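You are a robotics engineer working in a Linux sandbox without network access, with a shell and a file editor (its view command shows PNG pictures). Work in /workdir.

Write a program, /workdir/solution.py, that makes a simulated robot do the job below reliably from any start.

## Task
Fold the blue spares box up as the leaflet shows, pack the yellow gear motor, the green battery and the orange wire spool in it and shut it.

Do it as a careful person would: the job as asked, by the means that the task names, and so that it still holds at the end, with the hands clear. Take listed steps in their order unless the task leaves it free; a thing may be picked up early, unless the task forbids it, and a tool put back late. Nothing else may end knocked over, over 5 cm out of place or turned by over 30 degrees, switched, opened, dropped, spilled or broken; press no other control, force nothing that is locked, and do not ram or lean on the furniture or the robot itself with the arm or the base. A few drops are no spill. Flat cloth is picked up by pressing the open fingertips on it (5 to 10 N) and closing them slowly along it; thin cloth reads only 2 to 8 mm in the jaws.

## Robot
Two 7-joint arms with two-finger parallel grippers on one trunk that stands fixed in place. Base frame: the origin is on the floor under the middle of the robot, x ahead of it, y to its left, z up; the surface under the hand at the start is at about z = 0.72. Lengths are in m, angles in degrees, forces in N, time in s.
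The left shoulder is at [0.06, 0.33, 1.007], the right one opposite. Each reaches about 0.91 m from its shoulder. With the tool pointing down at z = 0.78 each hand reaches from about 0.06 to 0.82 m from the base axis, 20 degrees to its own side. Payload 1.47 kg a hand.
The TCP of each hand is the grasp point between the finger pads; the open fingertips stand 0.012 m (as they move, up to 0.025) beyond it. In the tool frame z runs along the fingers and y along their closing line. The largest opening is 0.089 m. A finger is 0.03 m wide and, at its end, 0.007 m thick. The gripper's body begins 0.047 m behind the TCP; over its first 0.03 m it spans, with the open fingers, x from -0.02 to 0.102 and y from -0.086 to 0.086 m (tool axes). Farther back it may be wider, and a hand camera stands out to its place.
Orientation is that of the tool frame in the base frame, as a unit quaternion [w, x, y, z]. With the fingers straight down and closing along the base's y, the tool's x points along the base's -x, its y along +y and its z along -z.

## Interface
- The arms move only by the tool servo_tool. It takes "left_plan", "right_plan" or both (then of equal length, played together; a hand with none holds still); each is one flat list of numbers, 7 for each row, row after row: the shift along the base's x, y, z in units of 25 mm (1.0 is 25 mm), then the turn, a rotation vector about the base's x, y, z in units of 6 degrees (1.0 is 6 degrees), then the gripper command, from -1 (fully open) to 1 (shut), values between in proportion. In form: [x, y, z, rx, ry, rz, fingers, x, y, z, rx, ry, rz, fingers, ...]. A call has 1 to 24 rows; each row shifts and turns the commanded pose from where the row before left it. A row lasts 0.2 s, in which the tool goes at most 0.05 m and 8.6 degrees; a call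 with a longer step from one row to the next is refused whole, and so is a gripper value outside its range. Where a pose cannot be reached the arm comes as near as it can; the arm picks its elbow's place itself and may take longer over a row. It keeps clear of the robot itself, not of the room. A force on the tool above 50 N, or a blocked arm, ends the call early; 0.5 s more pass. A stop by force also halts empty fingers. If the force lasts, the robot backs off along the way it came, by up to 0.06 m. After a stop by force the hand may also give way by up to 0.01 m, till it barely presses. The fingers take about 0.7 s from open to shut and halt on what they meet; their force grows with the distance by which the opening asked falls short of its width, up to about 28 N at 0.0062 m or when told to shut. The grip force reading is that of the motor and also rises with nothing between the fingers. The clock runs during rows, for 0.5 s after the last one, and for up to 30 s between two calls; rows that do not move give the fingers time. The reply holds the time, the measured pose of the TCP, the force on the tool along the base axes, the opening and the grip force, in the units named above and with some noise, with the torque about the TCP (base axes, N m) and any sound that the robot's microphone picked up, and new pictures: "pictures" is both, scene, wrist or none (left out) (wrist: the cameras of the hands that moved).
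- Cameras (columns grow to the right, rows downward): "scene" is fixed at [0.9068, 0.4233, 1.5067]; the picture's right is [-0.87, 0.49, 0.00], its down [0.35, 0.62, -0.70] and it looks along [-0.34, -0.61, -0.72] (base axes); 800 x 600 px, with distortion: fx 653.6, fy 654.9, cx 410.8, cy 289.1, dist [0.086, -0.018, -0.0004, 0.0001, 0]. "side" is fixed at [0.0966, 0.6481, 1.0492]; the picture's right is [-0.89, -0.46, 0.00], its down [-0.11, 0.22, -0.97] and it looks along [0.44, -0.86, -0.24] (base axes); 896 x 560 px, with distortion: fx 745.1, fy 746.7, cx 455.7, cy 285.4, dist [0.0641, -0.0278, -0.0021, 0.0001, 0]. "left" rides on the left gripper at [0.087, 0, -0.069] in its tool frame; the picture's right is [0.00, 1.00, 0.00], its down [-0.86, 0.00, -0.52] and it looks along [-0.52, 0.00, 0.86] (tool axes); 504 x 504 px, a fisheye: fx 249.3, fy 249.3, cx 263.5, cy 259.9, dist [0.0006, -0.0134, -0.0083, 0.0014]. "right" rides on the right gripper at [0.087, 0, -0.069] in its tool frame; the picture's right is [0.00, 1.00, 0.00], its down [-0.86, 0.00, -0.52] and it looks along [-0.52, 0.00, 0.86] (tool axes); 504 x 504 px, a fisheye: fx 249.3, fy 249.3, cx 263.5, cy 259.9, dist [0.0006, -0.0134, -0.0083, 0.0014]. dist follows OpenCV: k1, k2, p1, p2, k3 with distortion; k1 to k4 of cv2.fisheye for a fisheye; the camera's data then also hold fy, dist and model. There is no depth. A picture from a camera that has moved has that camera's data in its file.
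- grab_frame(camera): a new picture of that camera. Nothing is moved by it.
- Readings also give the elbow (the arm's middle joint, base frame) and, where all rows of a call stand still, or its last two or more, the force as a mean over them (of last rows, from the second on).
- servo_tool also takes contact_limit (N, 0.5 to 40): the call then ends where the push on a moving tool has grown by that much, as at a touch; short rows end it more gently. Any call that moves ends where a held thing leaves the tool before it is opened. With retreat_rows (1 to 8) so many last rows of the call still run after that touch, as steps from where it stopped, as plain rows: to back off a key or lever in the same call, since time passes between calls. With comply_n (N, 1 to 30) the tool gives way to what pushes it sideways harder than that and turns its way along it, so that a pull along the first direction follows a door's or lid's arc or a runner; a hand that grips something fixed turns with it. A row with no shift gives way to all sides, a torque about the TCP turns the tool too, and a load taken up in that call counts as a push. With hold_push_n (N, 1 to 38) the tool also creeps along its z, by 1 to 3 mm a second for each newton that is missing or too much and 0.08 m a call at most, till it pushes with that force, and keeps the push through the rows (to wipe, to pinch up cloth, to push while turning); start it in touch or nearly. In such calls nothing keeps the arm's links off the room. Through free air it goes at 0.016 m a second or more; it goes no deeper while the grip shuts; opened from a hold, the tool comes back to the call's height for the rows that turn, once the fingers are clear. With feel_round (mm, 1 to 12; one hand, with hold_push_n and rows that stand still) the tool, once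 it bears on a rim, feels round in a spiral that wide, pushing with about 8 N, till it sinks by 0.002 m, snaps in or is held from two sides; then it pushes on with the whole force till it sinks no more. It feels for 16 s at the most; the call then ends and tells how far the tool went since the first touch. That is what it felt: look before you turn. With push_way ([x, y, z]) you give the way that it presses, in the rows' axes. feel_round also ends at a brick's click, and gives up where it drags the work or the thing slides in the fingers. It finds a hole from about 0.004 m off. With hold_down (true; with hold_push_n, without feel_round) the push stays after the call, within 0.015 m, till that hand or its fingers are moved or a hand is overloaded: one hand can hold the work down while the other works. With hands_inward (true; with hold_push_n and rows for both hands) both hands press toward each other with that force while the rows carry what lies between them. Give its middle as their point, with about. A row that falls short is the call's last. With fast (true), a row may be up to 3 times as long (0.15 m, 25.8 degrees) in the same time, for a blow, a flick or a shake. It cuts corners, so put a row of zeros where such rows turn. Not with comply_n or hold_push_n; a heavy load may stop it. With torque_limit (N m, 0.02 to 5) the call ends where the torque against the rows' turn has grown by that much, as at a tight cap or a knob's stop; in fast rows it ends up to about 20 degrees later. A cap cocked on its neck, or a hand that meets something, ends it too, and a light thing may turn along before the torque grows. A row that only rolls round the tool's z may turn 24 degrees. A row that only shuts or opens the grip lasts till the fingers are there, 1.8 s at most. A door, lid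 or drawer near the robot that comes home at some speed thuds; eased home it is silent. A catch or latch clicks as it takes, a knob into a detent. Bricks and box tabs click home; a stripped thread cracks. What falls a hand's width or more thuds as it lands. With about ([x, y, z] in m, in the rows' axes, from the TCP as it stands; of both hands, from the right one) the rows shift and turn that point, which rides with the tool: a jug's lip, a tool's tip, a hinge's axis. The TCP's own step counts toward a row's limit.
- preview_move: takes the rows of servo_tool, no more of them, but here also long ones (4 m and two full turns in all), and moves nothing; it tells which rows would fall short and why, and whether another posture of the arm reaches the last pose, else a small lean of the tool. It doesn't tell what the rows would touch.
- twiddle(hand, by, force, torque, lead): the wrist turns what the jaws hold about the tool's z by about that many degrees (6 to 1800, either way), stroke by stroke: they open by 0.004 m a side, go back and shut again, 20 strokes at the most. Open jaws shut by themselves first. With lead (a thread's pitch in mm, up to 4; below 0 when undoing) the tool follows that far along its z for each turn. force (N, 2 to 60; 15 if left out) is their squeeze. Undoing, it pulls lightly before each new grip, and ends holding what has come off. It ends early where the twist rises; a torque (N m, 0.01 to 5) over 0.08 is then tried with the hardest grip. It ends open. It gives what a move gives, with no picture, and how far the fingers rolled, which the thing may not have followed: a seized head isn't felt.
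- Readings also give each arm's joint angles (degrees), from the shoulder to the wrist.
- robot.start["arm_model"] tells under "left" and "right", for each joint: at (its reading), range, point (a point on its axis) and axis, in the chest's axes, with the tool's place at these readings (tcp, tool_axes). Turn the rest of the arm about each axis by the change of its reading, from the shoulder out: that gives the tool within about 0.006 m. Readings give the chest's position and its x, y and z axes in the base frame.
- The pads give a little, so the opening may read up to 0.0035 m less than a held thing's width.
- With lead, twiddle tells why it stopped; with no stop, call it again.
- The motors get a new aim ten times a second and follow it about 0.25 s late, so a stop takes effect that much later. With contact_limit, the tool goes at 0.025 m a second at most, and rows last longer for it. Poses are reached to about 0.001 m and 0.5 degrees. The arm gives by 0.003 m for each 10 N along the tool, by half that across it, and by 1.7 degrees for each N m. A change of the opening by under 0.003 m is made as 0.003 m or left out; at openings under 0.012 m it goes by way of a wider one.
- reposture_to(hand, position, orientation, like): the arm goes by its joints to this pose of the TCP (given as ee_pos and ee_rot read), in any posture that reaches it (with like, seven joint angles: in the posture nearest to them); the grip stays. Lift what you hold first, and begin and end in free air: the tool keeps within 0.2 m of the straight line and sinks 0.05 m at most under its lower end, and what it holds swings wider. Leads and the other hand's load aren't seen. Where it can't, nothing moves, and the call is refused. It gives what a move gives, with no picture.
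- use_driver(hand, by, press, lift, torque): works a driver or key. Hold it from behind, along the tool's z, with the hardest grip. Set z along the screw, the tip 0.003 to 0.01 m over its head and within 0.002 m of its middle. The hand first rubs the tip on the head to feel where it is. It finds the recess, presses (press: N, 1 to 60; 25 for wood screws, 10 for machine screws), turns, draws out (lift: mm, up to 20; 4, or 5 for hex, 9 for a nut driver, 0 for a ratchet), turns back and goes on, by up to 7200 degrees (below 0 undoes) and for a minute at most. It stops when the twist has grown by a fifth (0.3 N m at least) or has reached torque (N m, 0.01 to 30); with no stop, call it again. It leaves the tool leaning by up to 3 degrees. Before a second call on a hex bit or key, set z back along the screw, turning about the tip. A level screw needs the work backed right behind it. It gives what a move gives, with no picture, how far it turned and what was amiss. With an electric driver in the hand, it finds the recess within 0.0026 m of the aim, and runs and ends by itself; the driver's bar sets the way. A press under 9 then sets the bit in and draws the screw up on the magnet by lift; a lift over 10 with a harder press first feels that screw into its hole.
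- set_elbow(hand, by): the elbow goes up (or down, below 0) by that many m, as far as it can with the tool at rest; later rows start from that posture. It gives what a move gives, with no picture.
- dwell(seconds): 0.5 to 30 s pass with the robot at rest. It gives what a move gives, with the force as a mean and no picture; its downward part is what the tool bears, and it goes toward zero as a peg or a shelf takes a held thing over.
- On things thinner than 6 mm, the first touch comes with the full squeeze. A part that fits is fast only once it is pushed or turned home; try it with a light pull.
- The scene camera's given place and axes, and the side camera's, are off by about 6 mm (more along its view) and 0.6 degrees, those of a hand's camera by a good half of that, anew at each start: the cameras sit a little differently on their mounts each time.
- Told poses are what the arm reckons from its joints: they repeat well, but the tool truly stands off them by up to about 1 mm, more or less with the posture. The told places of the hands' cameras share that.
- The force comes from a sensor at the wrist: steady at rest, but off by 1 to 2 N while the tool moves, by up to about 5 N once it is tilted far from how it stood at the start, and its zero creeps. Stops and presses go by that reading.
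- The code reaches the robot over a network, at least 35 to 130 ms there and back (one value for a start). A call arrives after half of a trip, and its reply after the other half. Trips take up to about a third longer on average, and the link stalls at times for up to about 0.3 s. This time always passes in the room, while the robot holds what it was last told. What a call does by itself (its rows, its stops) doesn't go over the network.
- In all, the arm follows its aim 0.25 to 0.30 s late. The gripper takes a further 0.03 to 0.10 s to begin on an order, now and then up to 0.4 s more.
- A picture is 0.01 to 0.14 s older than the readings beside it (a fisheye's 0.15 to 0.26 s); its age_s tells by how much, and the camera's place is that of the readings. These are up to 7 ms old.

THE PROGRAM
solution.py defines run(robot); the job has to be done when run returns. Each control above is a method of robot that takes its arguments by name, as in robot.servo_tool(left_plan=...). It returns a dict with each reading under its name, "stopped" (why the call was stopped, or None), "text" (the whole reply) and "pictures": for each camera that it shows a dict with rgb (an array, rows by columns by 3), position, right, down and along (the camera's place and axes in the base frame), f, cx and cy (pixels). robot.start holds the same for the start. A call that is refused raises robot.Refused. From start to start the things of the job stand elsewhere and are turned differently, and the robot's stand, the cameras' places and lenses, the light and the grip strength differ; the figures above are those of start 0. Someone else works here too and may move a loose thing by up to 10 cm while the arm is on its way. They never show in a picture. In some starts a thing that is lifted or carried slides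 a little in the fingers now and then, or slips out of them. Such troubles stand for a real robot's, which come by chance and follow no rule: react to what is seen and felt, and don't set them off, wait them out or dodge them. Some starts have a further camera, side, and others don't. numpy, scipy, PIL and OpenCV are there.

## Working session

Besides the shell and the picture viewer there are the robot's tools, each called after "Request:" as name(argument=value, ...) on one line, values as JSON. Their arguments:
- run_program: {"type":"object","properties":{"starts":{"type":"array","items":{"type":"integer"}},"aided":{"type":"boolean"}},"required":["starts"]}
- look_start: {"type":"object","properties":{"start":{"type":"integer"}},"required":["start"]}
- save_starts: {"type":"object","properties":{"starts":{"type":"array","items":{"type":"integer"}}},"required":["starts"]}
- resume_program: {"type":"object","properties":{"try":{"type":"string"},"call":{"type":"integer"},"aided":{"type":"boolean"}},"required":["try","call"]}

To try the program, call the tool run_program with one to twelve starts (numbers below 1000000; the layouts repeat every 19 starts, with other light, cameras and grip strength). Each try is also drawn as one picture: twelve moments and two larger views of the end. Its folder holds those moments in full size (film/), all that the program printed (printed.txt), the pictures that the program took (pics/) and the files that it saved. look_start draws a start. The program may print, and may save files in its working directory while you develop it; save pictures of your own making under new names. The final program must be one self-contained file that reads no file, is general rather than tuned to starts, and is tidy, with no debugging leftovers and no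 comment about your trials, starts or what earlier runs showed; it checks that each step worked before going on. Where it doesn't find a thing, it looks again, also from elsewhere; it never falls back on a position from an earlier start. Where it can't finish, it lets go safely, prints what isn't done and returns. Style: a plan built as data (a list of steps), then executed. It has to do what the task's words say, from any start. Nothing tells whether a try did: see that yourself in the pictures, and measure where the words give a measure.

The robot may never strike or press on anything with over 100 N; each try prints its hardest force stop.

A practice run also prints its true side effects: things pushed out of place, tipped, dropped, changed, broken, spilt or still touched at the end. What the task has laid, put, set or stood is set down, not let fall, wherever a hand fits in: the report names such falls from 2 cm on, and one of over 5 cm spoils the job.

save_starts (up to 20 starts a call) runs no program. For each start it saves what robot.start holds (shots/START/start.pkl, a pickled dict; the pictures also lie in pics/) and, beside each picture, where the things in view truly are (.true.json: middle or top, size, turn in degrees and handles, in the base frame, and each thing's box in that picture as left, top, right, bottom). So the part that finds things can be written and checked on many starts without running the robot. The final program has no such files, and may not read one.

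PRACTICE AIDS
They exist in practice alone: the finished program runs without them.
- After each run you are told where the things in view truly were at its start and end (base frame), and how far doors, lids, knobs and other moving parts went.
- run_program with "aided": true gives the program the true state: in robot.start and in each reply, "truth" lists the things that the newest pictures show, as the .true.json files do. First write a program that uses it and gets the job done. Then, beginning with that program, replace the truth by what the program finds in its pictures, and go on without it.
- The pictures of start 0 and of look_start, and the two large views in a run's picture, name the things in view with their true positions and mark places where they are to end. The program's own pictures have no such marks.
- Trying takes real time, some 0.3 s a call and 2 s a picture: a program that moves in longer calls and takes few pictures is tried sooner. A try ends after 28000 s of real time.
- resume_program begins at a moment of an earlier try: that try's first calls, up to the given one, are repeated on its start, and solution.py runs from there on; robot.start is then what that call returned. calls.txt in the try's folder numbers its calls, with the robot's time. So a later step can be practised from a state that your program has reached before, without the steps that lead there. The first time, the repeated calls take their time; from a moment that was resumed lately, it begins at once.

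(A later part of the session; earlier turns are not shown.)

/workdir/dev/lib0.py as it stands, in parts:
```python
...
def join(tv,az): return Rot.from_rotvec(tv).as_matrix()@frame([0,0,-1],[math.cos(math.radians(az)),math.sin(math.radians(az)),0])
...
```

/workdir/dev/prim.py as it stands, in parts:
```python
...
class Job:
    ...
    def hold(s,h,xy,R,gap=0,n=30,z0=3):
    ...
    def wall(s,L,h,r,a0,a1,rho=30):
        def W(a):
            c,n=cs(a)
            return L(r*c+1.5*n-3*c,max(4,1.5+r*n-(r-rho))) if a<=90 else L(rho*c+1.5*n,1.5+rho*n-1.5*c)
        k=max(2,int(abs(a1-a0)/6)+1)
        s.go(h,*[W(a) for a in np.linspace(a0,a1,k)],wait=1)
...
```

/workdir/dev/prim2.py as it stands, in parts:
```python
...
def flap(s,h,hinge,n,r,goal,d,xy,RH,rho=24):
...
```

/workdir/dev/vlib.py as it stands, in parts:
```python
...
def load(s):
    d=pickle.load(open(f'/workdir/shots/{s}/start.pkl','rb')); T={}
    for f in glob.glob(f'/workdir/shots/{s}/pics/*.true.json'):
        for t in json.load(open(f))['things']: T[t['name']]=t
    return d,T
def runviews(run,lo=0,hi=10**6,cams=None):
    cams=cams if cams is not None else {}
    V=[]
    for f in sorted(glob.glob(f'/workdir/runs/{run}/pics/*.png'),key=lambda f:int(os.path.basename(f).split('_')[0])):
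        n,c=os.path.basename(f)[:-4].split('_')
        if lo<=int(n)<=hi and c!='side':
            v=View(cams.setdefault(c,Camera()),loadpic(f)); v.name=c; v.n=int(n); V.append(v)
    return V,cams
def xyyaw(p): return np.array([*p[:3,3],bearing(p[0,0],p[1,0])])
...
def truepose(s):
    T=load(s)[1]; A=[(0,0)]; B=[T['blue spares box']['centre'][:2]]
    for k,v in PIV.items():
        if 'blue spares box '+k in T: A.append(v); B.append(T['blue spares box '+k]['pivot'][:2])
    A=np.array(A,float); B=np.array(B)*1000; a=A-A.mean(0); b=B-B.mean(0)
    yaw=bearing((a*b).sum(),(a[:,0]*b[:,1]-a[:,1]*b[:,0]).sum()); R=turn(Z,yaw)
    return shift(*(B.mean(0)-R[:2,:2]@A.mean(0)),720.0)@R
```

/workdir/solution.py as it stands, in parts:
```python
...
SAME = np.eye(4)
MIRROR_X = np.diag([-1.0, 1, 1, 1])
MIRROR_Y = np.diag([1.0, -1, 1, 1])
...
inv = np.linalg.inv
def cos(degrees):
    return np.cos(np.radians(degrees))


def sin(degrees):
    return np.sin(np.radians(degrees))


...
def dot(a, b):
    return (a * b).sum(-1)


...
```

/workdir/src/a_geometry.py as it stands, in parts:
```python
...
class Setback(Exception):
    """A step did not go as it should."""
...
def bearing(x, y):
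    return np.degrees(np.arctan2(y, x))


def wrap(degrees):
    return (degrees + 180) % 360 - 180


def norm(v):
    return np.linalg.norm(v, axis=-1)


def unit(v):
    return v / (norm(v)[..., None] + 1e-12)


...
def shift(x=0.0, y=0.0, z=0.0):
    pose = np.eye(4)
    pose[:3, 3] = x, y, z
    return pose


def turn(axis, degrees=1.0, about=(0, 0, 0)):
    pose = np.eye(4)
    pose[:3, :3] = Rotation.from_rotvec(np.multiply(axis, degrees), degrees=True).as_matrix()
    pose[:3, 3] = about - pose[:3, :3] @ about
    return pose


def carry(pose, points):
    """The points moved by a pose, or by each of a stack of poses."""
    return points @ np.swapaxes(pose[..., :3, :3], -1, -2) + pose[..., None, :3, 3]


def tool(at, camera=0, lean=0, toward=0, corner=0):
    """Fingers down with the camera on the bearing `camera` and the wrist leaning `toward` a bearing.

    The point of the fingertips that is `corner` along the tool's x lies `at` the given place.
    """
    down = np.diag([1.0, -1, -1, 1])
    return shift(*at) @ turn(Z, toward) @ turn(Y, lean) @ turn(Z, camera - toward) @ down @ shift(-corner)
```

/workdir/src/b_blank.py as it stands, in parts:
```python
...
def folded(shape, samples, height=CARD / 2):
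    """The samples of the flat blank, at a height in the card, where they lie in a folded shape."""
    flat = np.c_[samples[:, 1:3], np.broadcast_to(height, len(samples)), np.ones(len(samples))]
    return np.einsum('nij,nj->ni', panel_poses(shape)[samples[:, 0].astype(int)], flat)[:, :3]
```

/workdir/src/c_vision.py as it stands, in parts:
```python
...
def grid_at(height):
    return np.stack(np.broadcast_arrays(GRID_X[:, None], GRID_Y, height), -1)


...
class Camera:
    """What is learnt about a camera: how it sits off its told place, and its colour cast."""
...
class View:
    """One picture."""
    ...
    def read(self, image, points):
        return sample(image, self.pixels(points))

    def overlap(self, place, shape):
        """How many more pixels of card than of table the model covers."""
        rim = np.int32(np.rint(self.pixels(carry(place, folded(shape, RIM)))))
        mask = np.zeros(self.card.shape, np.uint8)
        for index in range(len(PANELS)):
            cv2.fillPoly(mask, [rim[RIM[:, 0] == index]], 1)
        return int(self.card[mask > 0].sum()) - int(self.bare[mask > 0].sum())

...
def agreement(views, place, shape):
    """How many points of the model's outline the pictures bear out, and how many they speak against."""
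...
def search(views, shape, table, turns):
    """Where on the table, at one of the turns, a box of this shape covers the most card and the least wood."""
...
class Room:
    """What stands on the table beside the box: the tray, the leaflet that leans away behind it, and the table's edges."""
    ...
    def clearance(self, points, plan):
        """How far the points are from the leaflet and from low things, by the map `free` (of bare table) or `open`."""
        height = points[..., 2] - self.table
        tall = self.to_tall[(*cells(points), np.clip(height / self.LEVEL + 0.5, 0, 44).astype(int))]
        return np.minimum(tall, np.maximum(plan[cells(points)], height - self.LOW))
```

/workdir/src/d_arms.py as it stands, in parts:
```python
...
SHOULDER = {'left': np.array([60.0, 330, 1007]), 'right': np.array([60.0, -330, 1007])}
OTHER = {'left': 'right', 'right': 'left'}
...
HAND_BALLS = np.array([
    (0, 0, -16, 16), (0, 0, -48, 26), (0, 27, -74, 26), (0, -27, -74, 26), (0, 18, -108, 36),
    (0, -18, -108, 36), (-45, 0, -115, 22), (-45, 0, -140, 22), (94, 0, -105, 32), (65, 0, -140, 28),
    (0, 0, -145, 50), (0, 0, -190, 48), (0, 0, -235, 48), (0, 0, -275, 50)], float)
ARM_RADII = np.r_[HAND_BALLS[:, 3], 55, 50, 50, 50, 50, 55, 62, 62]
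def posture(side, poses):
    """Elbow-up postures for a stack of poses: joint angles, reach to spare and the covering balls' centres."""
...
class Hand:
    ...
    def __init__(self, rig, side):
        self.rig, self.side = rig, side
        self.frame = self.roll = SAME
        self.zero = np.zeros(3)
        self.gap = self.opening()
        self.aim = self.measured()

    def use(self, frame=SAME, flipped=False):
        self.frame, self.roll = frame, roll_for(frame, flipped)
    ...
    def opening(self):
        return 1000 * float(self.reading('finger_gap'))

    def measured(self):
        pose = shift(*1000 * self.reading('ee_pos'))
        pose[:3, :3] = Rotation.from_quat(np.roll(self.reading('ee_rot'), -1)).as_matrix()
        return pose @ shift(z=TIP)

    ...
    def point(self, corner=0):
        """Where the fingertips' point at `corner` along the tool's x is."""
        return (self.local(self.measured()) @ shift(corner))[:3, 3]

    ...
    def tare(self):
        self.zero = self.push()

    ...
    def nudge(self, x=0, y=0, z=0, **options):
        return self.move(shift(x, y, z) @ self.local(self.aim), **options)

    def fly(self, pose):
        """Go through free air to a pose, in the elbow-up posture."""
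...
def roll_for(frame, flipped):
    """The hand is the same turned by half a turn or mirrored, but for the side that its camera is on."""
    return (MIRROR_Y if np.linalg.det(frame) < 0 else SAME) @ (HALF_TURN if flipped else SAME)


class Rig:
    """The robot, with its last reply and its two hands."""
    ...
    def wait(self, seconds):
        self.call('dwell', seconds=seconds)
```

```bash
cd /workdir && cat > src/e_choosing.py <<'E'


# ---------------------------------------------------------------- choosing hands and places

@dataclass
class Step:
    """A step of the plan. It is done in one of its `frames` on the box, which may be mirrored."""
    name: str
    work: object
    frames: list
    way: list                                    # poses that the working hand passes
    hold: tuple = None                           # x, y and force with which the other hand holds the box down
    assist: list = None                          # poses that the other hand passes toward the end
    folds: dict = field(default_factory=dict)    # for each crease, the angle that it should keep and the least that will do
    part: str = None                             # what the working hand has to fetch

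    def result(self, shape):
        return {**shape, **{name: angles[0] for name, angles in self.folds.items()}}


def comfort(room, side, poses):
    """How easily an arm takes each run of poses (1 with ease, 0 barely), and where its balls then are."""
    joints, spare, balls = posture(side, poses)
    elbow, pitch, roll = (joints[..., k] for k in (3, 5, 6))
    margins = [spare / 45, (170 - elbow) / 20, (pitch - 10) / 20, (168 - abs(roll)) / 20, (180 - abs(roll - roll[..., :1])) / 20,
               (room.clearance(balls[..., 0, :], room.free) - 8) / 12,
               (room.clearance(balls, room.open) - ARM_RADII)[..., 1:].min(-1) / 25,
               (balls[..., :len(HAND_BALLS), 0] - HAND_BALLS[:, 3] - 120).min(-1) / 30]
    return np.min(margins, (0, -1)), balls


def least_gap(first, second):
    """Between an arm in some poses and the other arm in some poses, given by their balls."""
    radii = [np.tile(np.float32(ARM_RADII[:balls.shape[-2]]), balls.shape[-3]) for balls in (first, second)]
    a, b = (np.float32(balls.reshape(*balls.shape[:-3], -1, 3)) for balls in (first, second))
    squares = dot(a, a)[..., None] + dot(b, b)[..., None, :] - 2 * a @ np.swapaxes(b, -1, -2)
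    return (np.sqrt(np.maximum(squares, 0)) - radii[0][:, None] - radii[1]).min((-1, -2))


def stands(step, shape, frame):
    """The poses in which a leaning hand can hold the box down without touching its walls."""
    poses = np.array([tool((*step.hold[:2], CARD + 2 * abs(sin(camera))), toward + camera, 30, toward, 15 * cos(camera))
                      for toward in range(0, 360, 45) for camera in range(0, 360, 90)])
    walls = np.concatenate([folded(state, np.r_[RIM[:, :3], FACES]) for state in (shape, step.result(shape))])
    balls = carry(frame @ poses @ roll_for(frame, False), HAND_BALLS[:, :3])
    gaps = norm(balls[:, :, None] - walls[walls[:, 2] > 8]).min(-1, initial=999) - HAND_BALLS[:, 3]
    return poses[gaps.min(-1) > -3]


def choices(step, shape, room, places):
    """Each way of doing a step, with its merit, its best stand and whether its assisting hand is flipped at each place."""
    for index, frame in enumerate(step.frames):
        at = (places @ frame)[:, None]
        rolls = np.array([roll_for(frame, flipped) for flipped in (False, True)])
        way = np.array(step.way)
        holds = stands(step, shape, frame) if step.hold else None
        for side in SHOULDER:
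            if step.hold:
                hold_ease, hold_balls = comfort(room, OTHER[side], (at @ holds @ rolls[0])[:, :, None])
            if step.assist:
                help_ease, help_balls = comfort(room, OTHER[side], at[:, None] @ np.array(step.assist) @ rolls[:, None])
            for flipped, roll in enumerate(rolls):
                merit, balls = comfort(room, side, at @ way @ roll)
                stand = helper_flipped = [None] * len(places)
                if step.part:
                    spot = room.parts[step.part]
                    merit = np.minimum(merit, posture(side, tool(spot))[1] / 45)
                if step.hold:
                    ease = np.minimum(hold_ease, merit[:, None] + 0.1 * np.minimum(hold_ease, 2))
                    rows, columns = np.nonzero(ease > 0)
                    ease[rows, columns] = np.minimum(ease[rows, columns], least_gap(balls[rows], hold_balls[rows, columns]) / 25 + 0.4)
                    merit, stand = np.minimum(merit, ease.max(1)), holds[ease.argmax(1)]
                if step.assist:
                    ease = np.minimum(help_ease, least_gap(balls[:, None, -1:], help_balls) / 25 + 0.8)
                    merit, helper_flipped = np.minimum(merit, ease.max(1)), ease.argmax(1)
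                yield (index, side, flipped), merit, stand, helper_flipped


def merits(steps, shape, room, places):
    """How well each step can be done at each place."""
    table = []
    for step in steps:
        table.append(np.max([merit for _, merit, _, _ in choices(step, shape, room, places)], 0))
        shape = step.result(shape)
    return np.clip(table, -1, 1)


def plan_slide(steps, shape, room, place, grips):
    """The grip and the places along the way that slide the box to where the steps go best, or None if it is there."""
    offsets = [20 * np.arange(min(0, (low - now) // 20), max(0, (high - now) // 20) + 1)
               for now, low, high in zip(place[:2, 3], (room.edge + 60, -150), (620, 450))]
    places = np.array([[shift(x, y) for y in offsets[1]] for x in offsets[0]])[:, :, None] \
        @ place @ np.array([turn(Z, 7.5 * k) for k in range(48)])
    start = (np.abs(offsets[0]).argmin(), np.abs(offsets[1]).argmin(), 0)
    rim = folded(shape, RIM[::4])
    clear, resting = (np.array([room.clearance(carry(row, rim), plan).min(-1) for row in places]) for plan in (room.open, room.free))
    toll = np.where(clear > min(0, clear[start]) - 4, 1 + np.maximum(0, 5 - clear / 4) ** 2, np.inf)
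    lengths = norm(np.moveaxis(np.indices((3, 3, 3)) - 1, 0, -1))

    def around(costs):
        return np.pad(np.pad(costs, ((0, 0), (0, 0), (1, 1)), 'wrap'), ((1, 1), (1, 1), (0, 0)), constant_values=np.inf)

    routes = {}
    for (index, grip), side, flipped in itertools.product(enumerate(grips), SHOULDER, (0, 1)):
        poses = (places @ grip @ roll_for(grip, flipped))[..., None, :, :]
        if comfort(room, side, poses[start])[0] > 0:
            ease = np.array([comfort(room, side, row)[0] for row in poses])
            price = np.where(ease > 0, toll + 4 * np.maximum(0, 1 - ease), np.inf)
            costs = np.full(toll.shape, np.inf)
            costs[start] = 0
            for _ in range(60):
                costs = np.minimum(costs, price + ndimage.grey_erosion(around(costs), structure=-lengths)[1:-1, 1:-1, 1:-1])
            routes[index, side, flipped] = costs
    if not routes:
        return None
    cost = np.min(list(routes.values()), 0)
    nodes = np.argwhere((resting > 8) & np.isfinite(cost))
    nodes = np.r_[[start], nodes[((nodes - start) % 2 == 0).all(1)]]
    ranking = np.zeros(len(nodes))
    for chosen, count in (([steps[0], *steps[-1:0:-4]], 120), (steps, 1)):
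        table = merits(chosen, shape, room, places[tuple(nodes.T)])
        ranking = table[0] + table.min(0) + table.mean(0) - 0.001 * cost[tuple(nodes.T)]
        nodes = nodes[np.argsort(-ranking)[:count]]
    node = tuple(nodes[0])
    grip = min(routes, key=lambda key: routes[key][node])
    path, costs = [], around(routes[grip])
    while node != start:
        path.insert(0, places[node])
        i, j, k = node
        move = np.unravel_index((costs[i:i + 3, j:j + 3, k:k + 3] + lengths + 1e9 * (lengths == 0)).argmin(), (3, 3, 3))
        node = (i + move[0] - 1, j + move[1] - 1, (k + move[2] - 1) % 48)
    return (*grip, path) if path else None
E
cat > src/f_job.py <<'E'


# ---------------------------------------------------------------- the job

class Job:
    """What is known about the box, and the looks and moves that all steps share."""

    def __init__(self, robot):
        self.rig = Rig(robot)
        self.hands = self.rig.hands
        self.cameras = {name: Camera() for name in ('scene', 'left', 'right')}
        self.place, self.shape, self.room = shift(450, 50, 720), {}, None
        self.packed = []

    def view(self, name):
        return View(self.cameras[name], self.rig.robot.grab_frame(camera=name)['pictures'][name])

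    def middle(self):
        points = carry(self.place, folded(self.shape, RIM))
        return np.r_[(points.min(0) + points.max(0))[:2] / 2, self.place[2, 3]]

    def hover_height(self):
        return max(110, folded(self.shape, RIM)[:, 2].max() + 60)

    def withdraw(self, hand):
        """Let go and rise clear of the box."""
        hand.use()
        if hand.relief:
            gap, poses, hand.relief = *hand.relief, None
            if gap:
                hand.move(rest=3, gap=gap)
            hand.move(*poses, step=10)
        rise = self.place[2, 3] + self.hover_height() - hand.measured()[2, 3]
        if rise > 5:
            hand.nudge(z=rise, step=30, rest=1)
        hand.aim = hand.measured()

    def park(self, hand, away=330):
        """Wait beside the box, looking at it."""
        self.withdraw(hand)
        x, y, table = self.middle()
        sign = np.sign(SHOULDER[hand.side][1])
        pose = tool((np.clip(x - 20, 330, 420), np.clip(y + sign * away, -520, 520), table + 260), 0, 42, sign * 90)
        if norm(hand.aim[:3, 3] - pose[:3, 3]) > 30:
            hand.fly(pose)

    def survey(self):
        """Find the flat blank, feel the table's height, set the cameras right by the blank and map the table."""
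        for hand in self.hands.values():
            hand.move(rest=1, gap=0)
            self.park(hand)
        self.place = search([self.view(name) for name in self.cameras], {}, self.place[2, 3], range(0, 360, 5))
        for hand in self.hands.values():
            self.park(hand)
        views, middle = [self.view(name) for name in self.cameras], self.middle()
        nearest = min(SHOULDER, key=lambda side: norm(middle - SHOULDER[side]))
        for side, hand in self.hands.items():
            ahead = bearing(*(middle - SHOULDER[side])[:2])
            for x, y, camera in ((0, 0, -90), (0, -150, 0), (0, 150, 0), (0, 0, 90)):
                pose = tool(middle + (x, y, 215), ahead + camera, corner=87)
                out = (pose[:3, 3] - SHOULDER[side]) * (1, 1, 0)
                hand.fly(shift(*-unit(out) * max(0, norm(out) - 590)) @ pose)
                hand.move(rest=1)
                views.append(self.view(side))
            if side == nearest:
                hand.move(tool(middle + 30 * Z, ahead + 90), rest=2)
                if not hand.nudge(z=-55, step=3, contact_limit=4):
                    raise Setback('no table was felt under the blank')
                table = hand.point()[2] - CARD
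            self.park(hand)
        self.place = search(views, {}, table, range(0, 360, 3))
        self.place = fit(views, self.place, {}, cameras=list(self.cameras.values()), reaches=(12, 8, 5, 3, 2, 2))[0]
        if not all(self.matches([view], self.place, {}, 0) for view in views) or not self.matches(views, self.place, {}, 1000):
            self.cameras = {name: Camera() for name in self.cameras}
            raise Setback('the pictures do not agree on where the blank lies')
        self.room = Room(views, self.place)

    def matches(self, views, place, shape, least):
        borne_out, gainsaid = agreement(views, place, shape)
        return borne_out >= least and gainsaid <= 0.25 * borne_out + 10

    def look(self, unsure=()):
        """From the sides: where the box is and how it is folded. The `unsure` creases may stand at any angle."""
        for away in (330, 420, 270):
            for hand in self.hands.values():
                self.park(hand, away)
            self.rig.wait(0.5)
            views = [self.view(name) for name in self.cameras]
            for lost in (False, True):
                place = search(views, self.shape, self.place[2, 3], range(0, 360, 4)) if lost else self.place
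                place, shape = fit(views, place, self.shape, reaches=(10, 6, 4))
                for name in unsure:
                    angles = [shape[name], *range(0, 120, 6)]
                    covered = [sum(view.overlap(place, {**shape, name: angle}) for view in views) for angle in angles]
                    shape[name] = angles[np.argmax(np.add(covered, 60 * np.eye(len(angles))[0]))]
                place, shape = fit(views, place, shape, list(shape), reaches=(5, 3, 2, 2))
                if self.matches(views, place, shape, 120):
                    self.place, self.shape = place, shape
                    return
        raise Setback('the box is not to be made out')

    def approach(self, hand, frame, flipped, pose, gap=0):
        """Fly to above a pose, and take the box's place anew with this hand's own camera."""
        hand.use(self.place @ frame, flipped)
        hand.fly(shift(z=self.hover_height() - pose[2, 3]) @ pose)
        hand.move(rest=2, gap=gap)
        hand.tare()
        views = [self.view(hand.side)]
        place, shape = fit(views, self.place, self.shape, list(self.shape), reaches=(10, 6, 4, 2))
        if not self.matches(views, place, shape, 30):
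            raise Setback('the box is not where it was')
        self.place = place
        hand.use(place @ frame, flipped)

    def descend(self, hand, pose):
        """Down to a pose that should be free, slowly from the height of the walls on."""
        hand.move(shift(z=max(0, WALL + 12 - pose[2, 3])) @ pose, step=25)
        if hand.move(pose, step=5, contact_limit=6):
            raise Setback('something is in the way')

    def hold_down(self, hand, stand, newtons):
        """Press the box on the table, giving way to the sideways force that builds up."""
        self.descend(hand, shift(z=7) @ stand)
        if not hand.move(shift(z=-7) @ stand, step=2, contact_limit=3):
            raise Setback('the box was not felt under the holding hand')
        hand.relief = 0, [shift(z=newtons / 2.6 + 3) @ hand.aim]
        for share in (0.4, 0.75, 1, 1):
            hand.nudge(*hand.force()[:2] / 1.6 * (share > 0.4), rest=3, hold_push_n=share * newtons, hold_down=True, push_way=[0, 0, -1])
        hand.held_at = hand.measured()

    def follow(self, hand, holder):
        """Shift a hand's frame by as much as the box has slid under the holding hand."""
        hand.frame = shift(*(holder.measured() - holder.held_at)[:2, 3]) @ hand.frame
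        holder.held_at = holder.measured()

    def pinch(self, hand, pose, gap):
        """Shut the fingers on a wall."""
        self.descend(hand, pose)
        hand.relief = gap, []
        hand.move(rest=5, gap=0)
        if hand.opening() > 8:
            raise Setback('the fingers did not shut on the wall')

    def slide(self, steps):
        """Take the box by a standing side and slide it to where the steps go best."""
        frames = [frame for name, frame in SIDES.items() if self.shape.get(name, 0) > 72]
        grip = shift(z=15 * bool(self.packed)) @ SIDE_GRIP
        plan = plan_slide(steps, self.shape, self.room, self.place, [frame @ grip for frame in frames])
        if plan:
            index, side, flipped, path = plan
            hand = self.hands[side]
            self.park(self.hands[OTHER[side]], 900)
            self.approach(hand, frames[index], flipped, grip, 34)
            self.pinch(hand, grip, 34)
            poses = [inv(hand.frame) @ place @ frames[index] @ grip for place in path]
            hand.move(*[shift(z=1.5) @ pose for pose in [grip] + poses], poses[-1], step=22, rest=1)
            self.place = path[-1]
            self.withdraw(hand)
            self.look()

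    def attempt(self, step, later, failed):
        """One go at a step, in the best way that has not failed yet. `failed` takes note of the way."""
        def best():
            options = [(min(merit[0], 1.5) - 0.5 * failed.count(key), key, stand[0], flipped[0])
                       for key, merit, stand, flipped in choices(step, self.shape, self.room, self.place[None])]
            return max(options, key=lambda option: option[0])

        if best()[0] < 0.4 or step.name == SLIDE_BEFORE and not failed:
            self.slide([step] + later)
        _, key, stand, helper_flipped = best()
        failed.append(key)
        index, side, flipped = key
        frame, worker, helper = step.frames[index], self.hands[side], self.hands[OTHER[side]]
        try:
            if step.hold:
                self.approach(helper, frame, False, stand)
                self.hold_down(helper, stand, step.hold[2])
            step.work(self, Crew(step, frame, worker, flipped, helper, helper_flipped))
        finally:
            for hand in (worker, helper):
                self.withdraw(hand)


@dataclass
class Crew:
    """Which hand does what in a step, and in which frame on the box."""
    step: Step
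    frame: np.ndarray
    worker: Hand
    flipped: bool
    helper: Hand
    helper_flipped: bool
E
cat > src/g_folding.py <<'E'


# ---------------------------------------------------------------- folding

def hinge(x, y, outward):
    """A frame on a crease, with x pointing out over its flap."""
    return shift(x, y) @ turn(Z, outward)


SIDES = {'right side': hinge(81.5, 0, 0), 'left side': MIRROR_X @ hinge(81.5, 0, 0)}
SIDE_GRIP = tool((0, 0, 18), 90)


def finger(out, up):
    """Upright shut fingers whose inner corner is at a place in a crease's frame."""
    return tool((out, 0, up), 0, 1.5, 180, -15)


def behind_flap(angle, width, lever):
    """The fingers behind a flap that stands at an angle: first against its edge, then on its back."""
    c, s = cos(angle), sin(angle)
    if angle <= 90:
        return finger((width - 3) * c + 1.5 * s, max(4, 1.5 + width * s - (width - lever)))
    return finger(lever * c + 1.5 * s, 1.5 + lever * s - 1.5 * c)


def lift_edge(job, crew, width, push, top):
    """Press the fingers against the edge of a flap that lies on the table, and lift it by friction to the angle `top`."""
    hand = crew.worker
    job.descend(hand, finger(width + 8, 6))
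    hand.move(rest=2)
    hand.tare()
    if not hand.move(finger(width + 8, -6), step=2, contact_limit=4):
        raise Setback('no table was felt beside the flap')
    hand.frame = shift(z=hand.point(-15)[2]) @ hand.frame
    aim, grip = np.array([width + 3.0, 0]), max(push, 9)
    for _ in range(10):
        hand.move(finger(*aim), step=3, rest=2)
        force = hand.force()[::2]
        if force[0] > grip - 1.5:
            break
        aim += -min(3.5, (grip - force[0]) / 1.5), np.clip((force[1] - 1) / 3.5, -0.7, 1)
    else:
        raise Setback('the edge of the flap was not felt')
    pivot, angle = hand.point(-15)[::2] - (width, 0), 0
    for count in range(40):
        stride = 3 if count < 2 else 4 + width / 22
        wanted = grip if count < 2 else np.interp(angle, (25, 50), (push, max(0.4 * push, min(push, 4))))
        heading = angle + np.degrees(stride / width / 2)
        out = np.array([cos(angle), sin(angle)])
        aim += stride * np.array([-sin(heading), cos(heading)]) - out * np.clip((wanted - force @ out) / 2, -2, 2)
        hand.move(finger(*aim), step=stride / 2 + 0.1, rest=2)
        force, angle = hand.force()[::2], bearing(*hand.point(-15)[::2] - pivot)
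        if norm(force) < 0.7:
            raise Setback('the fingers slipped off the edge of the flap')
        if angle > top:
            job.follow(hand, crew.helper)
            return angle
    raise Setback('the flap does not rise')


def fold_flap(job, crew, width, push, lever, most):
    """Lift a flap and bend it over to the angle `most`, from where it springs back to six tenths of that."""
    hand, (crease,) = crew.worker, crew.step.folds
    job.approach(hand, crew.frame, crew.flipped, crew.step.way[0])
    angle = job.shape.get(crease, 0) - 12
    if angle < 15:
        angle = lift_edge(job, crew, width, push, 45)
    else:
        job.descend(hand, shift(6) @ behind_flap(angle, width, lever))

    def sweep(start, end):
        hand.move(*[behind_flap(a, width, lever) for a in np.linspace(start, end, int(abs(end - start) / 8) + 2)], rest=1)
        return end

    angle = sweep(angle, most + 3)
    for _ in range(5):
        job.follow(hand, crew.helper)
        corner = hand.point(-15)[::2] - (0, 1.5)
        short = most - bearing(*corner) - np.degrees(1.5 / norm(corner))
        if short < 1:
            break
        angle = sweep(angle, angle + min(8, 1.3 * short))
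    job.rig.wait(7)
    sweep(angle, 0.5 * most)


def behind_ear(angle, off=0):
    """The fingers behind an ear, in a frame on its crease whose y points along the unfolded ear."""
    return tool((turn(Z, angle) @ (16 + off, 30, 9, 1))[:3], 90, 3, 0)


def fold_ear(job, crew):
    hand = crew.worker
    job.approach(hand, crew.frame, crew.flipped, crew.step.way[0])
    job.descend(hand, behind_ear(-32, 7))
    hand.move(*[behind_ear(angle) for angle in np.linspace(-32, 152, 23)], rest=1)
    job.rig.wait(6)
    felt = norm(hand.force())
    hand.move(*[behind_ear(angle) for angle in np.linspace(152, 80, 9)], behind_ear(80, 3))
    if felt < 1:
        raise Setback('the ear was not felt')


def square_side(job, crew):
    """The ears push a side outward as they go in; held upright for a while, it stays so."""
    hand = crew.worker
    job.approach(hand, crew.frame, crew.flipped, SIDE_GRIP, 34)
    job.pinch(hand, shift(2) @ SIDE_GRIP, 34)
    job.rig.wait(5)


ROLL = [(36, 66), (28, 60), (20, 58), (10, 58), (2, 62), (-6, 66), (-14, 63), (-22, 56), (-30, 50), (-42, 46), (-50, 40),
        (-56, 30), (-57, 20), (-56, 12), (-55, 6), (-52, 3)]
ROLL_AT = 42


def on_wall_top(out, up):
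    return tool((out, ROLL_AT + 68, up), 90, 20, 90, 15)


def lock_front(job, crew):
    """Roll the front wall over the ears, push its inner wall home, and press the tabs into their slots."""
    hand, helper = crew.worker, crew.helper
    job.approach(hand, crew.frame, crew.flipped, crew.step.way[0])
    lift_edge(job, crew, 87, 4.5, 58)
    hand.move(*[finger(*corner) for corner in ROLL], step=4, rest=2)
    aim = np.array([-47.0, 3])
    for _ in range(14):
        hand.move(finger(*aim), step=2, rest=2)
        job.follow(hand, helper)
        out, _, up = hand.point(15)
        if out > -9.5 or hand.force()[0] < -26:
            break
        aim += 3, np.clip(4.5 - up, -1, 1)
    if out < -13:
        raise Setback('the inner wall does not go home')
    hand.relief = 0, [hand.frame @ shift(-6, 0, 10) @ inv(hand.frame) @ hand.aim]
    hand.move(rest=4, hold_push_n=20, hold_down=True, push_way=[0, 0, -1])
    job.park(helper)
    helper.use(hand.frame, crew.helper_flipped)
    out = hand.point(15)[0] + 3
    helper.fly(on_wall_top(out, job.hover_height()))
    helper.move(on_wall_top(out, 56), step=20, rest=2)
    helper.tare()
    clicks = job.rig.clicks
    helper.move(on_wall_top(out, 38), step=3, contact_limit=5)
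    for _ in range(10):
        if job.rig.clicks >= clicks + 2 or helper.force()[2] > 36:
            break
        helper.nudge(z=-2.5, rest=2)
    job.withdraw(helper)
    if job.rig.clicks < clicks + 2:
        raise Setback('the tabs did not click home')


BACK = 188.2


def on_lid(angle, off=0):
    """The fingertips on the inside of the lid, just beyond its crease."""
    return tool((turn(Y, -angle, (0, 0, 1.5)) @ (56, 0, CARD + off, 1))[:3], 0, 0.5 * angle, 180, 15)


def crease_back(job, crew):
    """Fold the back wall up, then lay it back so that the lid's flaps can be folded on the table."""
    hand = crew.worker
    job.approach(hand, crew.frame, crew.flipped, crew.step.way[0])
    angle = lift_edge(job, crew, BACK, 3, 45)
    hand.move(*[behind_flap(a, BACK, BACK - 14) for a in np.linspace(angle, 100, 16)], rest=1)
    job.rig.wait(6)
    hand.move(*[behind_flap(a, BACK, BACK - 14) for a in np.linspace(100, 45, 10)], finger(BACK, 130), rest=1)


def on_wing(angle):
    return turn(X, angle, (0, 61.5, 1.5)) @ tool((77, 158, 17), 90, 35, 90)


def raise_lid(job, crew):
    """Take the lid by a wing and stand the back wall up."""
    hand, angle = crew.worker, job.shape.get('back wall', 0)
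    job.approach(hand, crew.frame, crew.flipped, on_wing(angle), 24)
    job.pinch(hand, on_wing(angle), 24)
    hand.move(*[on_wing(a) for a in np.linspace(angle, 56, 12)])
    job.rig.wait(6)
    hand.move(on_wing(52), on_wing(48), rest=1)
    hand.relief = 24, [hand.aim @ shift(z=-50)]
E
cat > src/i_plan.py <<'E'


# ---------------------------------------------------------------- the plan

def flap_step(crease, frame, width, push, lever, most, least, hold):
    way = [finger(width + 8, 0), behind_flap(90, width, lever), behind_flap(most, width, lever)]
    return Step(f'fold the {crease}', partial(fold_flap, width=width, push=push, lever=lever, most=most), [frame], way, hold,
                folds={crease: (0.595 * most, least)})


HALVES = {'right': SAME, 'left': MIRROR_X}
ENDS = {'front': MIRROR_Y, 'back': SAME}

SIDE_STEPS = [flap_step(name, frame, 40, 13, 30, 147.5, 75, (-108, 0, 30)) for name, frame in SIDES.items()]
LATER_STEPS = [
    *[Step(f'fold the {half} {end} ear in', fold_ear, [across @ along @ shift(82, 58.5)],
           [behind_ear(angle) for angle in (-32, 60, 152)], (-100, -88, 30), folds={f'{half} {end} ear': (90, 65)})
      for end, along in ENDS.items() for half, across in HALVES.items()],
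    *[Step(f'square the {name}', square_side, [frame], [SIDE_GRIP], folds={name: (88, 80)}) for name, frame in SIDES.items()],
    Step('roll the front wall over and lock it', lock_front, [across @ hinge(-ROLL_AT, -61.5, -90) for across in HALVES.values()],
         [finger(95, 0), finger(-6, 66), finger(-57, 20), finger(-39, 4)], (-97, ROLL_AT - 14, 36), [on_wall_top(-6, 44)],
         {'front wall': (90, 80), 'wall top': (90, 0), 'inner wall': (90, 0)}),
    Step('fold the back wall up', crease_back, [hinge(0, 61.5, 90)],
         [finger(BACK + 8, 0), behind_flap(45, BACK, BACK), behind_flap(100, BACK, BACK - 14)], (-62, 0, 25),
         folds={'back wall': (50, 0), 'lid': (0, -10), 'tuck': (0, -10)}),
    *[flap_step(f'{half} wing', across @ hinge(77, 171, 0), 32, 15, 24, 154, 84, (-96, -4, 34)) for half, across in HALVES.items()],
    flap_step('tuck', hinge(0, 215.5, 90), 34.2, 17, 24, 100, 45, (-68, 0, 34)),
    Step('stand the back wall up', raise_lid, list(HALVES.values()), [on_wing(0), on_wing(56)], (0, 0, 25),
         folds={'back wall': (48, 28)}),
]
SLIDE_BEFORE = None


def perform(job, step, later):
    """Do a step and see that it worked, with a few more goes if it did not."""
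    failed = []
    for _ in range(4):
        trouble = None
        try:
            job.attempt(step, later, failed)
            job.shape = step.result(job.shape)
        except Setback as setback:
            trouble = str(setback)
            job.shape = {**dict.fromkeys(step.folds, 0), **job.shape}
        job.look(list(step.folds))
        trouble = trouble or next((f'the {name} stands at {job.shape[name]:.0f} degrees'
                                   for name, (_, least) in step.folds.items() if job.shape[name] < least), None)
        if not trouble:
            return
        print(f'{step.name}: {trouble}')
    raise Setback(trouble)
E
python3 - <<'E'
p='/workdir/src/d_arms.py'; s=open(p).read()
s=s.replace("""        self.aim = self.measured()

    def use""","""        self.aim = self.held_at = self.measured()
        self.relief = None    # the opening and the poses by which the hand lets go of what it holds

    def use""")
open(p,'w').write(s)
E
cat > dev/t7.py <<'E'
exec(open('/workdir/dev/vlib.py').read())
import sys
def fakeroom(s):
    d,T=load(s); R=Room.__new__(Room); R.table=720.; g=grid_at(720.)
    def rect(t,m=0):
        q=carry(inv(shift(*np.array(t['centre'])*1000)@turn(Z,t['yaw'])),g.reshape(-1,3)).reshape(g.shape)
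        return (abs(q[...,0])<t['size'][0]*500+m)&(abs(q[...,1])<t['size'][1]*500+m),q
    R.edge=EDGE[s]; R.top=(g[...,0]>R.edge)&(abs(g[...,1]-50)<620)
    tray=rect(T['picking tray'],3)[0]; tall=np.zeros_like(tray)
    if 'box leaflet' in T:
        t=T['box leaflet']; c=np.array(t['centre'])*1000; a=wrap(t['yaw']); 
        best=min((a+k for k in (0,90,180,270)),key=lambda v:abs(wrap(v)))
        q=carry(inv(shift(*c)@turn(Z,best)),g.reshape(-1,3)).reshape(g.shape)
        tall=(q[...,0]>-LEAF)&(abs(q[...,1])<220)
        height=np.clip(1.4*(q[...,0]+LEAF)+10,0,330)*tall
    else: height=0*g[...,0]
    solid=height[...,None]>10*np.arange(45)
    R.to_tall=ndimage.distance_transform_edt(~solid,(5,5,10)) if solid.any() else solid+999.
    taken=tray|tall|~R.top
    R.free,R.open=(CELL*(ndimage.distance_transform_edt(~m)-ndimage.distance_transform_edt(m)) for m in (taken,taken&R.top|(g[...,0]<185)))
    R.parts={k:np.array([*T[k]['centre'][:2],.72])*1000 for k in PARTS}
    return R
if __name__=='__main__':
  for s in range(19):
    d,T=load(s); l=T.get('box leaflet'); V=[View(Camera(),d['pictures'][c]) for c in ('scene','left','right')]
    R=Room(V,truepose(s)); foot=GRID_X[(R.to_tall[...,0]==0).any(1).argmax()]
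    print(s,xyyaw(truepose(s)),R.edge,foot,l and (l['centre'],l['yaw'],l['size'],l['tilt']))
E
python3 dev/t7.py
```

```text
0 [554.21  58.02 720.   179.81] 340.0 345.0 None
1 [404.03 121.87 720.     4.99] 190.0 605.0 ([0.703, 0.026, 0.853], -90.0, [0.42, 0.193, 0.265], 0)
2 [482.03 107.71 720.    53.79] 200.0 205.0 None
3 [443.65  12.89 720.   -53.91] 295.0 300.0 None
4 [489.43  28.16 720.    43.37] 290.0 295.0 None
5 [ 507.98  160.07  720.   -106.8 ] 345.0 575.0 None
6 [526.94 142.68 720.   -59.86] 475.0 820.0 None
7 [461.57  52.35 720.    25.66] 290.0 295.0 None
8 [362.7   38.05 720.   -92.15] 195.0 650.0 None
9 [433.74 119.18 720.   155.5 ] 240.0 245.0 None
10 [562.38 166.23 720.    47.35] 290.0 295.0 None
11 [480.44 -28.66 720.   -15.62] 245.0 250.0 None
12 [338.7  117.49 720.   -24.42] 190.0 195.0 ([0.735, 0.043, 0.853], -110.0, [0.42, 0.193, 0.265], 0)
13 [499.17 235.18 720.   -59.73] 295.0 750.0 None
14 [510.94 141.85 720.   -44.18] 175.0 180.0 None
15 [517.09 193.15 720.    98.52] 345.0 675.0 None
16 [495.11 174.54 720.    35.93] 185.0 190.0 None
17 [452.08 122.92 720.   110.88] 185.0 190.0 None
18 [394.35 275.93 720.   -44.38] 200.0 570.0 None
```

```bash
cd /workdir && cat > dev/t8.py <<'E'
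exec(open('/workdir/dev/vlib.py').read())
import sys
def rooms():
    for s in (2,5,8,18):
        V,cams=runviews(f'045_start{s}',1,28); p=truepose(s)
        q,_=fit(V,p,{},cameras=list(cams.values()),reaches=(12,8,5,3,2,2)); yield s,Room(V,q),q
for s,R,q in rooms():
    t=time.time(); first=[merits([st],{},R,q[None])[0,0] for st in SIDE_STEPS]; k=int(np.argmax(first))
    shape=SIDE_STEPS[k].result({}); steps=[SIDE_STEPS[1-k]]+LATER_STEPS
    print(s,xyyaw(q),'first',np.round(first,2),'here',merits(steps,shape,R,q[None])[:,0],round(time.time()-t,1)); t=time.time()
    plan=plan_slide(steps,shape,R,q,[SIDE_STEPS[k].frames[0]@SIDE_GRIP])
    if plan: print('   ',plan[:3],len(plan[3]),xyyaw(plan[3][-1]),merits(steps,shape,R,plan[3][-1][None])[:,0],round(time.time()-t,1))
    else: print('none',time.time()-t)
E
OMP_NUM_THREADS=1 python3 dev/t8.py
```

```text
Traceback (most recent call last):
  File "/workdir/dev/t8.py", line 8, in <module>
    t=time.time(); first=[merits([st],{},R,q[None])[0,0] for st in SIDE_STEPS]; k=int(np.argmax(first))
                          ~~~~~~^^^^^^^^^^^^^^^^^^^
  File "all.py", line 626, in merits
  File "all.py", line 614, in choices
  File "all.py", line 578, in least_gap
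  File "all.py", line 578, in <genexpr>
ValueError: cannot reshape array of size 0 into shape (0,newaxis,3)
```

```bash
cd /workdir && python3 - <<'E'
p='/workdir/src/e_choosing.py'; s=open(p).read()
s=s.replace("""    a, b = (np.float32(balls.reshape(*balls.shape[:-3], -1, 3)) for balls in (first, second))
""","""    a, b = (np.float32(balls.reshape(*balls.shape[:-3], len(sizes), 3)) for balls, sizes in zip((first, second), radii))
""").replace("np.tile(np.float32(ARM_RADII[:balls.shape[-2]]), balls.shape[-3])","np.tile(np.float32(ARM_RADII), balls.shape[-3])")
open(p,'w').write(s)
E
OMP_NUM_THREADS=1 python3 dev/t8.py
```

```text
Traceback (most recent call last):
  File "/workdir/dev/t8.py", line 10, in <module>
    print(s,xyyaw(q),'first',np.round(first,2),'here',merits(steps,shape,R,q[None])[:,0],round(time.time()-t,1)); t=time.time()
                                                      ~~~~~~^^^^^^^^^^^^^^^^^^^^^^^
  File "all.py", line 626, in merits
  File "all.py", line 615, in choices
ValueError: zero-size array to reduction operation maximum which has no identity
```

```bash
cd /workdir && cat > dev/t9.py <<'E'
exec(open('/workdir/dev/vlib.py').read())
shape={}
for step in SIDE_STEPS+LATER_STEPS:
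    if step.hold:
        frame=step.frames[0]
        poses = np.array([tool((*step.hold[:2], CARD + 2 * abs(sin(camera))), toward + camera, 30, toward, 15 * cos(camera)) for toward in range(0, 360, 45) for camera in range(0, 360, 90)])
        walls = np.concatenate([folded(state, np.r_[RIM[:, :3], FACES]) for state in (shape, step.result(shape))])
        balls = carry(frame @ poses @ roll_for(frame, False), HAND_BALLS[:, :3])
        gaps = (norm(balls[:, :, None] - walls[walls[:, 2] > 8]).min(-1, initial=999) - HAND_BALLS[:, 3]).min(-1)
        hh=[]
        for fl in (0,1):
            wb=carry(frame@np.array(step.way)@roll_for(frame,fl),HAND_BALLS[:,:3])
            d=norm(balls[:,None,:,None]-wb[None,:,None])-HAND_BALLS[:,3][:,None]-HAND_BALLS[:,3]
            hh.append(d.min((1,2,3)))
        print(step.name,carry(frame,np.array([[*step.hold[:2],0]]))[0])
        print('  ',' | '.join(' '.join('%d/%d/%d'%(gaps[4*i+j],hh[0][4*i+j],hh[1][4*i+j]) for j in range(4)) for i in range(2,7)))
    shape=step.result(shape)
E
python3 dev/t9.py
```

```text
fold the right side [-26.5   0.    0. ]
   62/1/-41 68/10/-26 62/0/-25 24/-32/-32 | 86/10/-41 98/28/-25 86/-16/-31 67/28/-25 | 87/12/-40 100/33/-25 87/-41/-44 100/33/-25 | 86/10/-41 67/28/-25 86/-16/-31 98/28/-25 | 62/1/-41 24/-32/-32 62/0/-25 68/10/-26
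fold the left side [26.5  0.   0. ]
   18/1/-41 30/10/-26 18/0/-25 24/-32/-32 | 0/10/-41 -6/28/-25 12/-16/-31 -6/28/-25 | 20/12/-40 -11/33/-25 20/-41/-44 -11/33/-25 | 0/10/-41 -6/28/-25 12/-16/-31 -6/28/-25 | 18/1/-41 24/-32/-32 18/0/-25 30/10/-26
fold the right front ear in [-18.   29.5   0. ]
   24/-23/-23 29/-41/-41 24/-23/-23 22/-53/-53 | -7/5/5 0/11/11 18/5/-4 0/-23/-23 | 25/32/32 -10/41/41 26/-9/-22 -10/41/41 | 0/39/27 1/45/29 18/-18/-18 1/45/35 | 24/32/-5 24/29/-27 24/2/-5 31/43/-7
fold the left front ear in [18.  29.5  0. ]
   10/-23/-23 13/-41/-41 24/-23/-23 13/-53/-53 | -7/5/5 0/11/11 18/5/-4 0/-23/-23 | 25/32/32 -10/41/41 26/-9/-22 -10/41/41 | 0/39/27 1/45/29 18/-18/-18 1/45/35 | 24/32/-5 24/29/-27 24/2/-5 31/43/-7
fold the right back ear in [-18.  -29.5   0. ]
   11/-23/-23 23/-41/-41 11/-23/-23 22/-53/-53 | -7/5/5 0/11/11 14/5/-4 0/-23/-23 | 9/32/32 -10/41/41 9/-9/-22 -10/41/41 | 3/39/27 -8/45/29 3/-18/-18 -8/45/35 | 5/32/-5 -3/29/-27 5/2/-5 -3/43/-7
fold the left back ear in [ 18.  -29.5   0. ]
   10/-23/-23 13/-41/-41 11/-23/-23 13/-53/-53 | -7/5/5 0/11/11 14/5/-4 0/-23/-23 | 9/32/32 -10/41/41 9/-9/-22 -10/41/41 | 3/39/27 -8/45/29 3/-18/-18 -8/45/35 | 5/32/-5 -3/29/-27 5/2/-5 -3/43/-7
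roll the front wall over and lock it [-14.   35.5   0. ]
   -4/-10/-14 2/2/-4 10/-35/-44 2/0/-4 | 11/-10/-20 4/12/-12 11/-54/-54 4/12/-12 | 4/-13/-47 -1/1/-39 4/-47/-47 -1/1/-39 | 1/-20/-62 -10/-14/-64 1/-21/-62 -10/-14/-64 | 5/-39/-53 -9/-38/-42 5/-39/-53 -9/-34/-42
fold the back wall up [-0.  -0.5  0. ]
   8/22/22 0/34/34 16/10/10 0/34/34 | -3/33/18 -8/60/31 10/5/5 -8/60/31 | 18/36/-1 -12/67/12 18/-6/-6 -12/67/12 | -3/33/18 -8/60/31 10/5/5 -8/60/31 | 8/22/22 0/34/34 16/10/10 0/34/34
fold the right wing [-19. 167.   0.]
   -15/-7/-37 6/0/-31 -4/-7/-31 6/-34/-34 | -21/2/-37 -18/17/-35 -21/-18/-30 -9/17/-35 | -36/4/-37 -29/23/-34 -36/-48/-43 -29/23/-34 | -31/2/-35 -26/20/-29 -31/-25/-32 -26/20/-29 | -18/-1/-35 -30/-26/-26 -18/-6/-30 -21/5/-24
fold the left wing [ 19. 167.   0.]
   -15/-7/-37 6/0/-31 -4/-7/-31 6/-34/-34 | -21/2/-37 -9/17/-35 -21/-18/-30 -9/17/-35 | -36/4/-37 -29/23/-34 -36/-48/-43 -29/23/-34 | -31/2/-35 -38/20/-29 -31/-25/-32 -38/20/-29 | -18/-1/-35 -30/-26/-26 -18/-6/-30 -21/5/-24
fold the tuck [ -0.  147.5   0. ]
   -41/-10/-39 -39/-2/-22 -41/-18/-44 -39/-29/-29 | -22/-6/-43 -22/14/-32 -25/-22/-43 -22/14/-32 | -22/-5/-46 -21/19/-37 -24/-43/-43 -21/19/-37 | -22/-6/-43 -22/14/-32 -25/-22/-43 -22/14/-32 | -41/-10/-39 -39/-29/-29 -41/-18/-44 -39/-2/-22
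stand the back wall up [0. 0. 0.]
   -21/-21/-21 8/-19/-19 16/-21/-21 8/-32/-32 | -22/24/24 -2/27/27 11/21/-15 -3/0/0 | 8/48/34 0/65/58 16/-2/-21 -8/63/58 | -4/51/31 -8/76/46 11/-6/-6 -8/76/46 | 18/45/5 -12/55/-3 18/3/3 -12/58/9
```

```bash
cd /workdir && python3 - <<'E'
p='/workdir/src/e_choosing.py'; s=open(p).read()
s=s.replace("# for each crease, the angle that it should keep and the least that will do","# for each crease, the angle that it should keep and by how much it may miss")
open(p,'w').write(s)
p='/workdir/src/g_folding.py'; s=open(p).read()
a=s.index("def on_lid"); b=s.index("def on_wing")
s=s[:a]+'''def crease_back(job, crew):
    hand = crew.worker
    job.approach(hand, crew.frame, crew.flipped, crew.step.way[0])
    angle = lift_edge(job, crew, BACK, 3, 45)
    hand.move(*[behind_flap(a, BACK, BACK - 14) for a in np.linspace(angle, 100, 16)], rest=1)
    job.rig.wait(6)
    hand.move(*[behind_flap(a, BACK, BACK - 14) for a in np.linspace(100, 45, 10)], finger(BACK, 130), rest=1)


def on_lid(angle, off=0):
    """The fingertips on the inside of the lid, with the back wall at an angle."""
    return tool((turn(Y, -angle, (0, 0, 1.5)) @ (75, 0, CARD + off, 1))[:3], 90)


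def lay_back(job, crew):
    """Lay the lid on the table again, so that its flaps can be folded there."""
    hand, angle = crew.worker, min(job.shape['back wall'], 55)
    job.approach(hand, crew.frame, crew.flipped, on_lid(angle, 25))
    hand.move(on_lid(angle, 25), *[on_lid(a, 12 * sin(a)) for a in np.linspace(angle, 6, 8)], step=15)
    hand.move(on_lid(0, -4), step=3, contact_limit=6)
    job.rig.wait(7)


'''+s[b:]
open(p,'w').write(s)
p='/workdir/src/i_plan.py'; s=open(p).read()
s=s.replace("most, least, hold","most, slack, hold").replace("(0.595 * most, least)","(0.595 * most, slack)")
s=s.replace("147.5, 75,","147.5, 13,").replace("(90, 65)","(90, 25)").replace("(88, 80)","(88, 8)")
s=s.replace("{'front wall': (90, 80), 'wall top': (90, 0), 'inner wall': (90, 0)}","{'front wall': (90, 10), 'wall top': (90, 90), 'inner wall': (90, 90)}")
s=s.replace("""         folds={'back wall': (50, 0), 'lid': (0, -10), 'tuck': (0, -10)}),
""","""         folds={'back wall': (52, 25), 'lid': (0, 40)}),
    Step('lay the lid back', lay_back, [hinge(0, 61.5, 90)], [on_lid(55, 25), on_lid(0)], (-74, 0, 25),
         folds={'back wall': (0, 12), 'lid': (0, 12)}),
""")
s=s.replace("154, 84,","154, 8,").replace("100, 45,","100, 15,").replace("(48, 28)","(48, 22)")
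s=s.replace("for name, (_, least) in step.folds.items() if job.shape[name] < least","for name, (angle, slack) in step.folds.items() if abs(job.shape[name] - angle) > slack")
open(p,'w').write(s)
E
python3 dev/t9.py | tail -12; OMP_NUM_THREADS=1 python3 dev/t8.py
```

```text
fold the back wall up [-0.  -0.5  0. ]
   8/22/22 0/34/34 16/10/10 0/34/34 | -3/33/18 -8/60/31 10/5/5 -8/60/31 | 18/36/-1 -12/67/12 18/-6/-6 -12/67/12 | -3/33/18 -8/60/31 10/5/5 -8/60/31 | 8/22/22 0/34/34 16/10/10 0/34/34
lay the lid back [ -0.  -12.5   0. ]
   8/16/16 0/16/25 9/15/15 0/-2/-2 | 6/26/26 -12/46/46 6/-9/-9 -12/45/46 | 6/28/28 -8/53/53 6/-31/-31 -8/53/53 | 6/26/26 -12/46/45 6/-9/-9 -12/46/46 | 8/16/16 0/-2/-2 9/15/15 0/25/16
fold the right wing [-19. 167.   0.]
   53/-7/-37 69/0/-31 53/-7/-31 34/-34/-34 | 75/2/-37 73/17/-35 75/-18/-30 84/17/-35 | 63/4/-37 25/23/-34 63/-48/-43 68/23/-34 | 3/2/-35 36/20/-29 47/-25/-32 41/20/-29 | -2/-1/-35 29/-26/-26 40/-6/-30 29/5/-24
fold the left wing [ 19. 167.   0.]
   24/-7/-37 32/0/-31 24/-7/-31 32/-34/-34 | 20/2/-37 3/17/-35 20/-18/-30 3/17/-35 | 23/4/-37 -3/23/-34 23/-48/-43 -3/23/-34 | 3/2/-35 6/20/-29 20/-25/-32 6/20/-29 | -2/-1/-35 29/-26/-26 25/-6/-30 29/5/-24
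fold the tuck [ -0.  147.5   0. ]
   17/-10/-39 1/-2/-22 32/-18/-44 1/-29/-29 | -17/-6/-43 23/14/-32 31/-22/-43 23/14/-32 | 19/-5/-46 24/19/-37 42/-43/-43 24/19/-37 | -17/-6/-43 23/14/-32 31/-22/-43 23/14/-32 | 17/-10/-39 1/-29/-29 32/-18/-44 1/-2/-22
stand the back wall up [0. 0. 0.]
   -21/-21/-21 11/-19/-19 19/-21/-21 11/-32/-32 | -22/24/24 -2/27/27 14/21/-15 -2/0/0 | 8/48/34 0/65/58 16/-2/-21 -7/63/58 | -4/51/31 -8/76/46 11/-6/-6 -8/76/46 | 18/45/5 -12/55/-3 18/3/3 -12/58/9
2 [482.39 106.62 720.    53.64] first [ 0.99 -0.12] here [-0.13  1.    0.56  0.5   0.83  1.    1.    0.13 -1.    0.45  0.42 -1.   -1.    0.5 ] 0.3
    (0, 'right', 1) 20 [ 442.39  266.62  720.   -156.36] [0.82 0.51 0.95 1.   0.84 1.   1.   0.47 0.73 1.   0.52 1.   0.99 0.73] 3.1
5 [ 507.79  159.93  720.   -107.11] first [0.49 1.  ] here [ 0.49  1.    0.7   0.78  1.    1.    1.    0.23 -0.44  1.    0.04  0.31 -0.44 -1.  ] 0.3
    (0, 'left', 0) 12 [507.79 159.93 720.   -17.11] [0.88 1.   1.   1.   0.36 1.   1.   0.5  1.   1.   0.56 0.24 0.78 1.  ] 2.2
8 [361.47  38.37 720.   -92.25] first [-1.    0.46] here [-1.    0.66  1.   -0.2   0.65  0.96  1.   -1.   -0.24  1.   -1.    0.7  -0.24  0.52] 0.4
    (0, 'right', 0) 12 [401.47 118.37 720.    -2.25] [0.88 1.   0.75 0.94 1.   1.   1.   0.73 0.45 0.49 0.7  0.92 0.45 1.  ] 4.1
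18 [393.42 273.92 720.   -44.29] first [ 0.84 -0.27] here [-0.27  1.    1.    0.78  0.31  1.    0.2   0.34  1.    0.77 -1.   -0.13  0.19  0.5 ] 0.3
    (0, 'left', 0) 10 [393.42 273.92 720.    30.71] [ 0.88  0.78  0.78  0.74  1.    0.79  1.    0.49 -0.03  0.04  0.33 -0.44 -0.08  1.  ] 2.8
```

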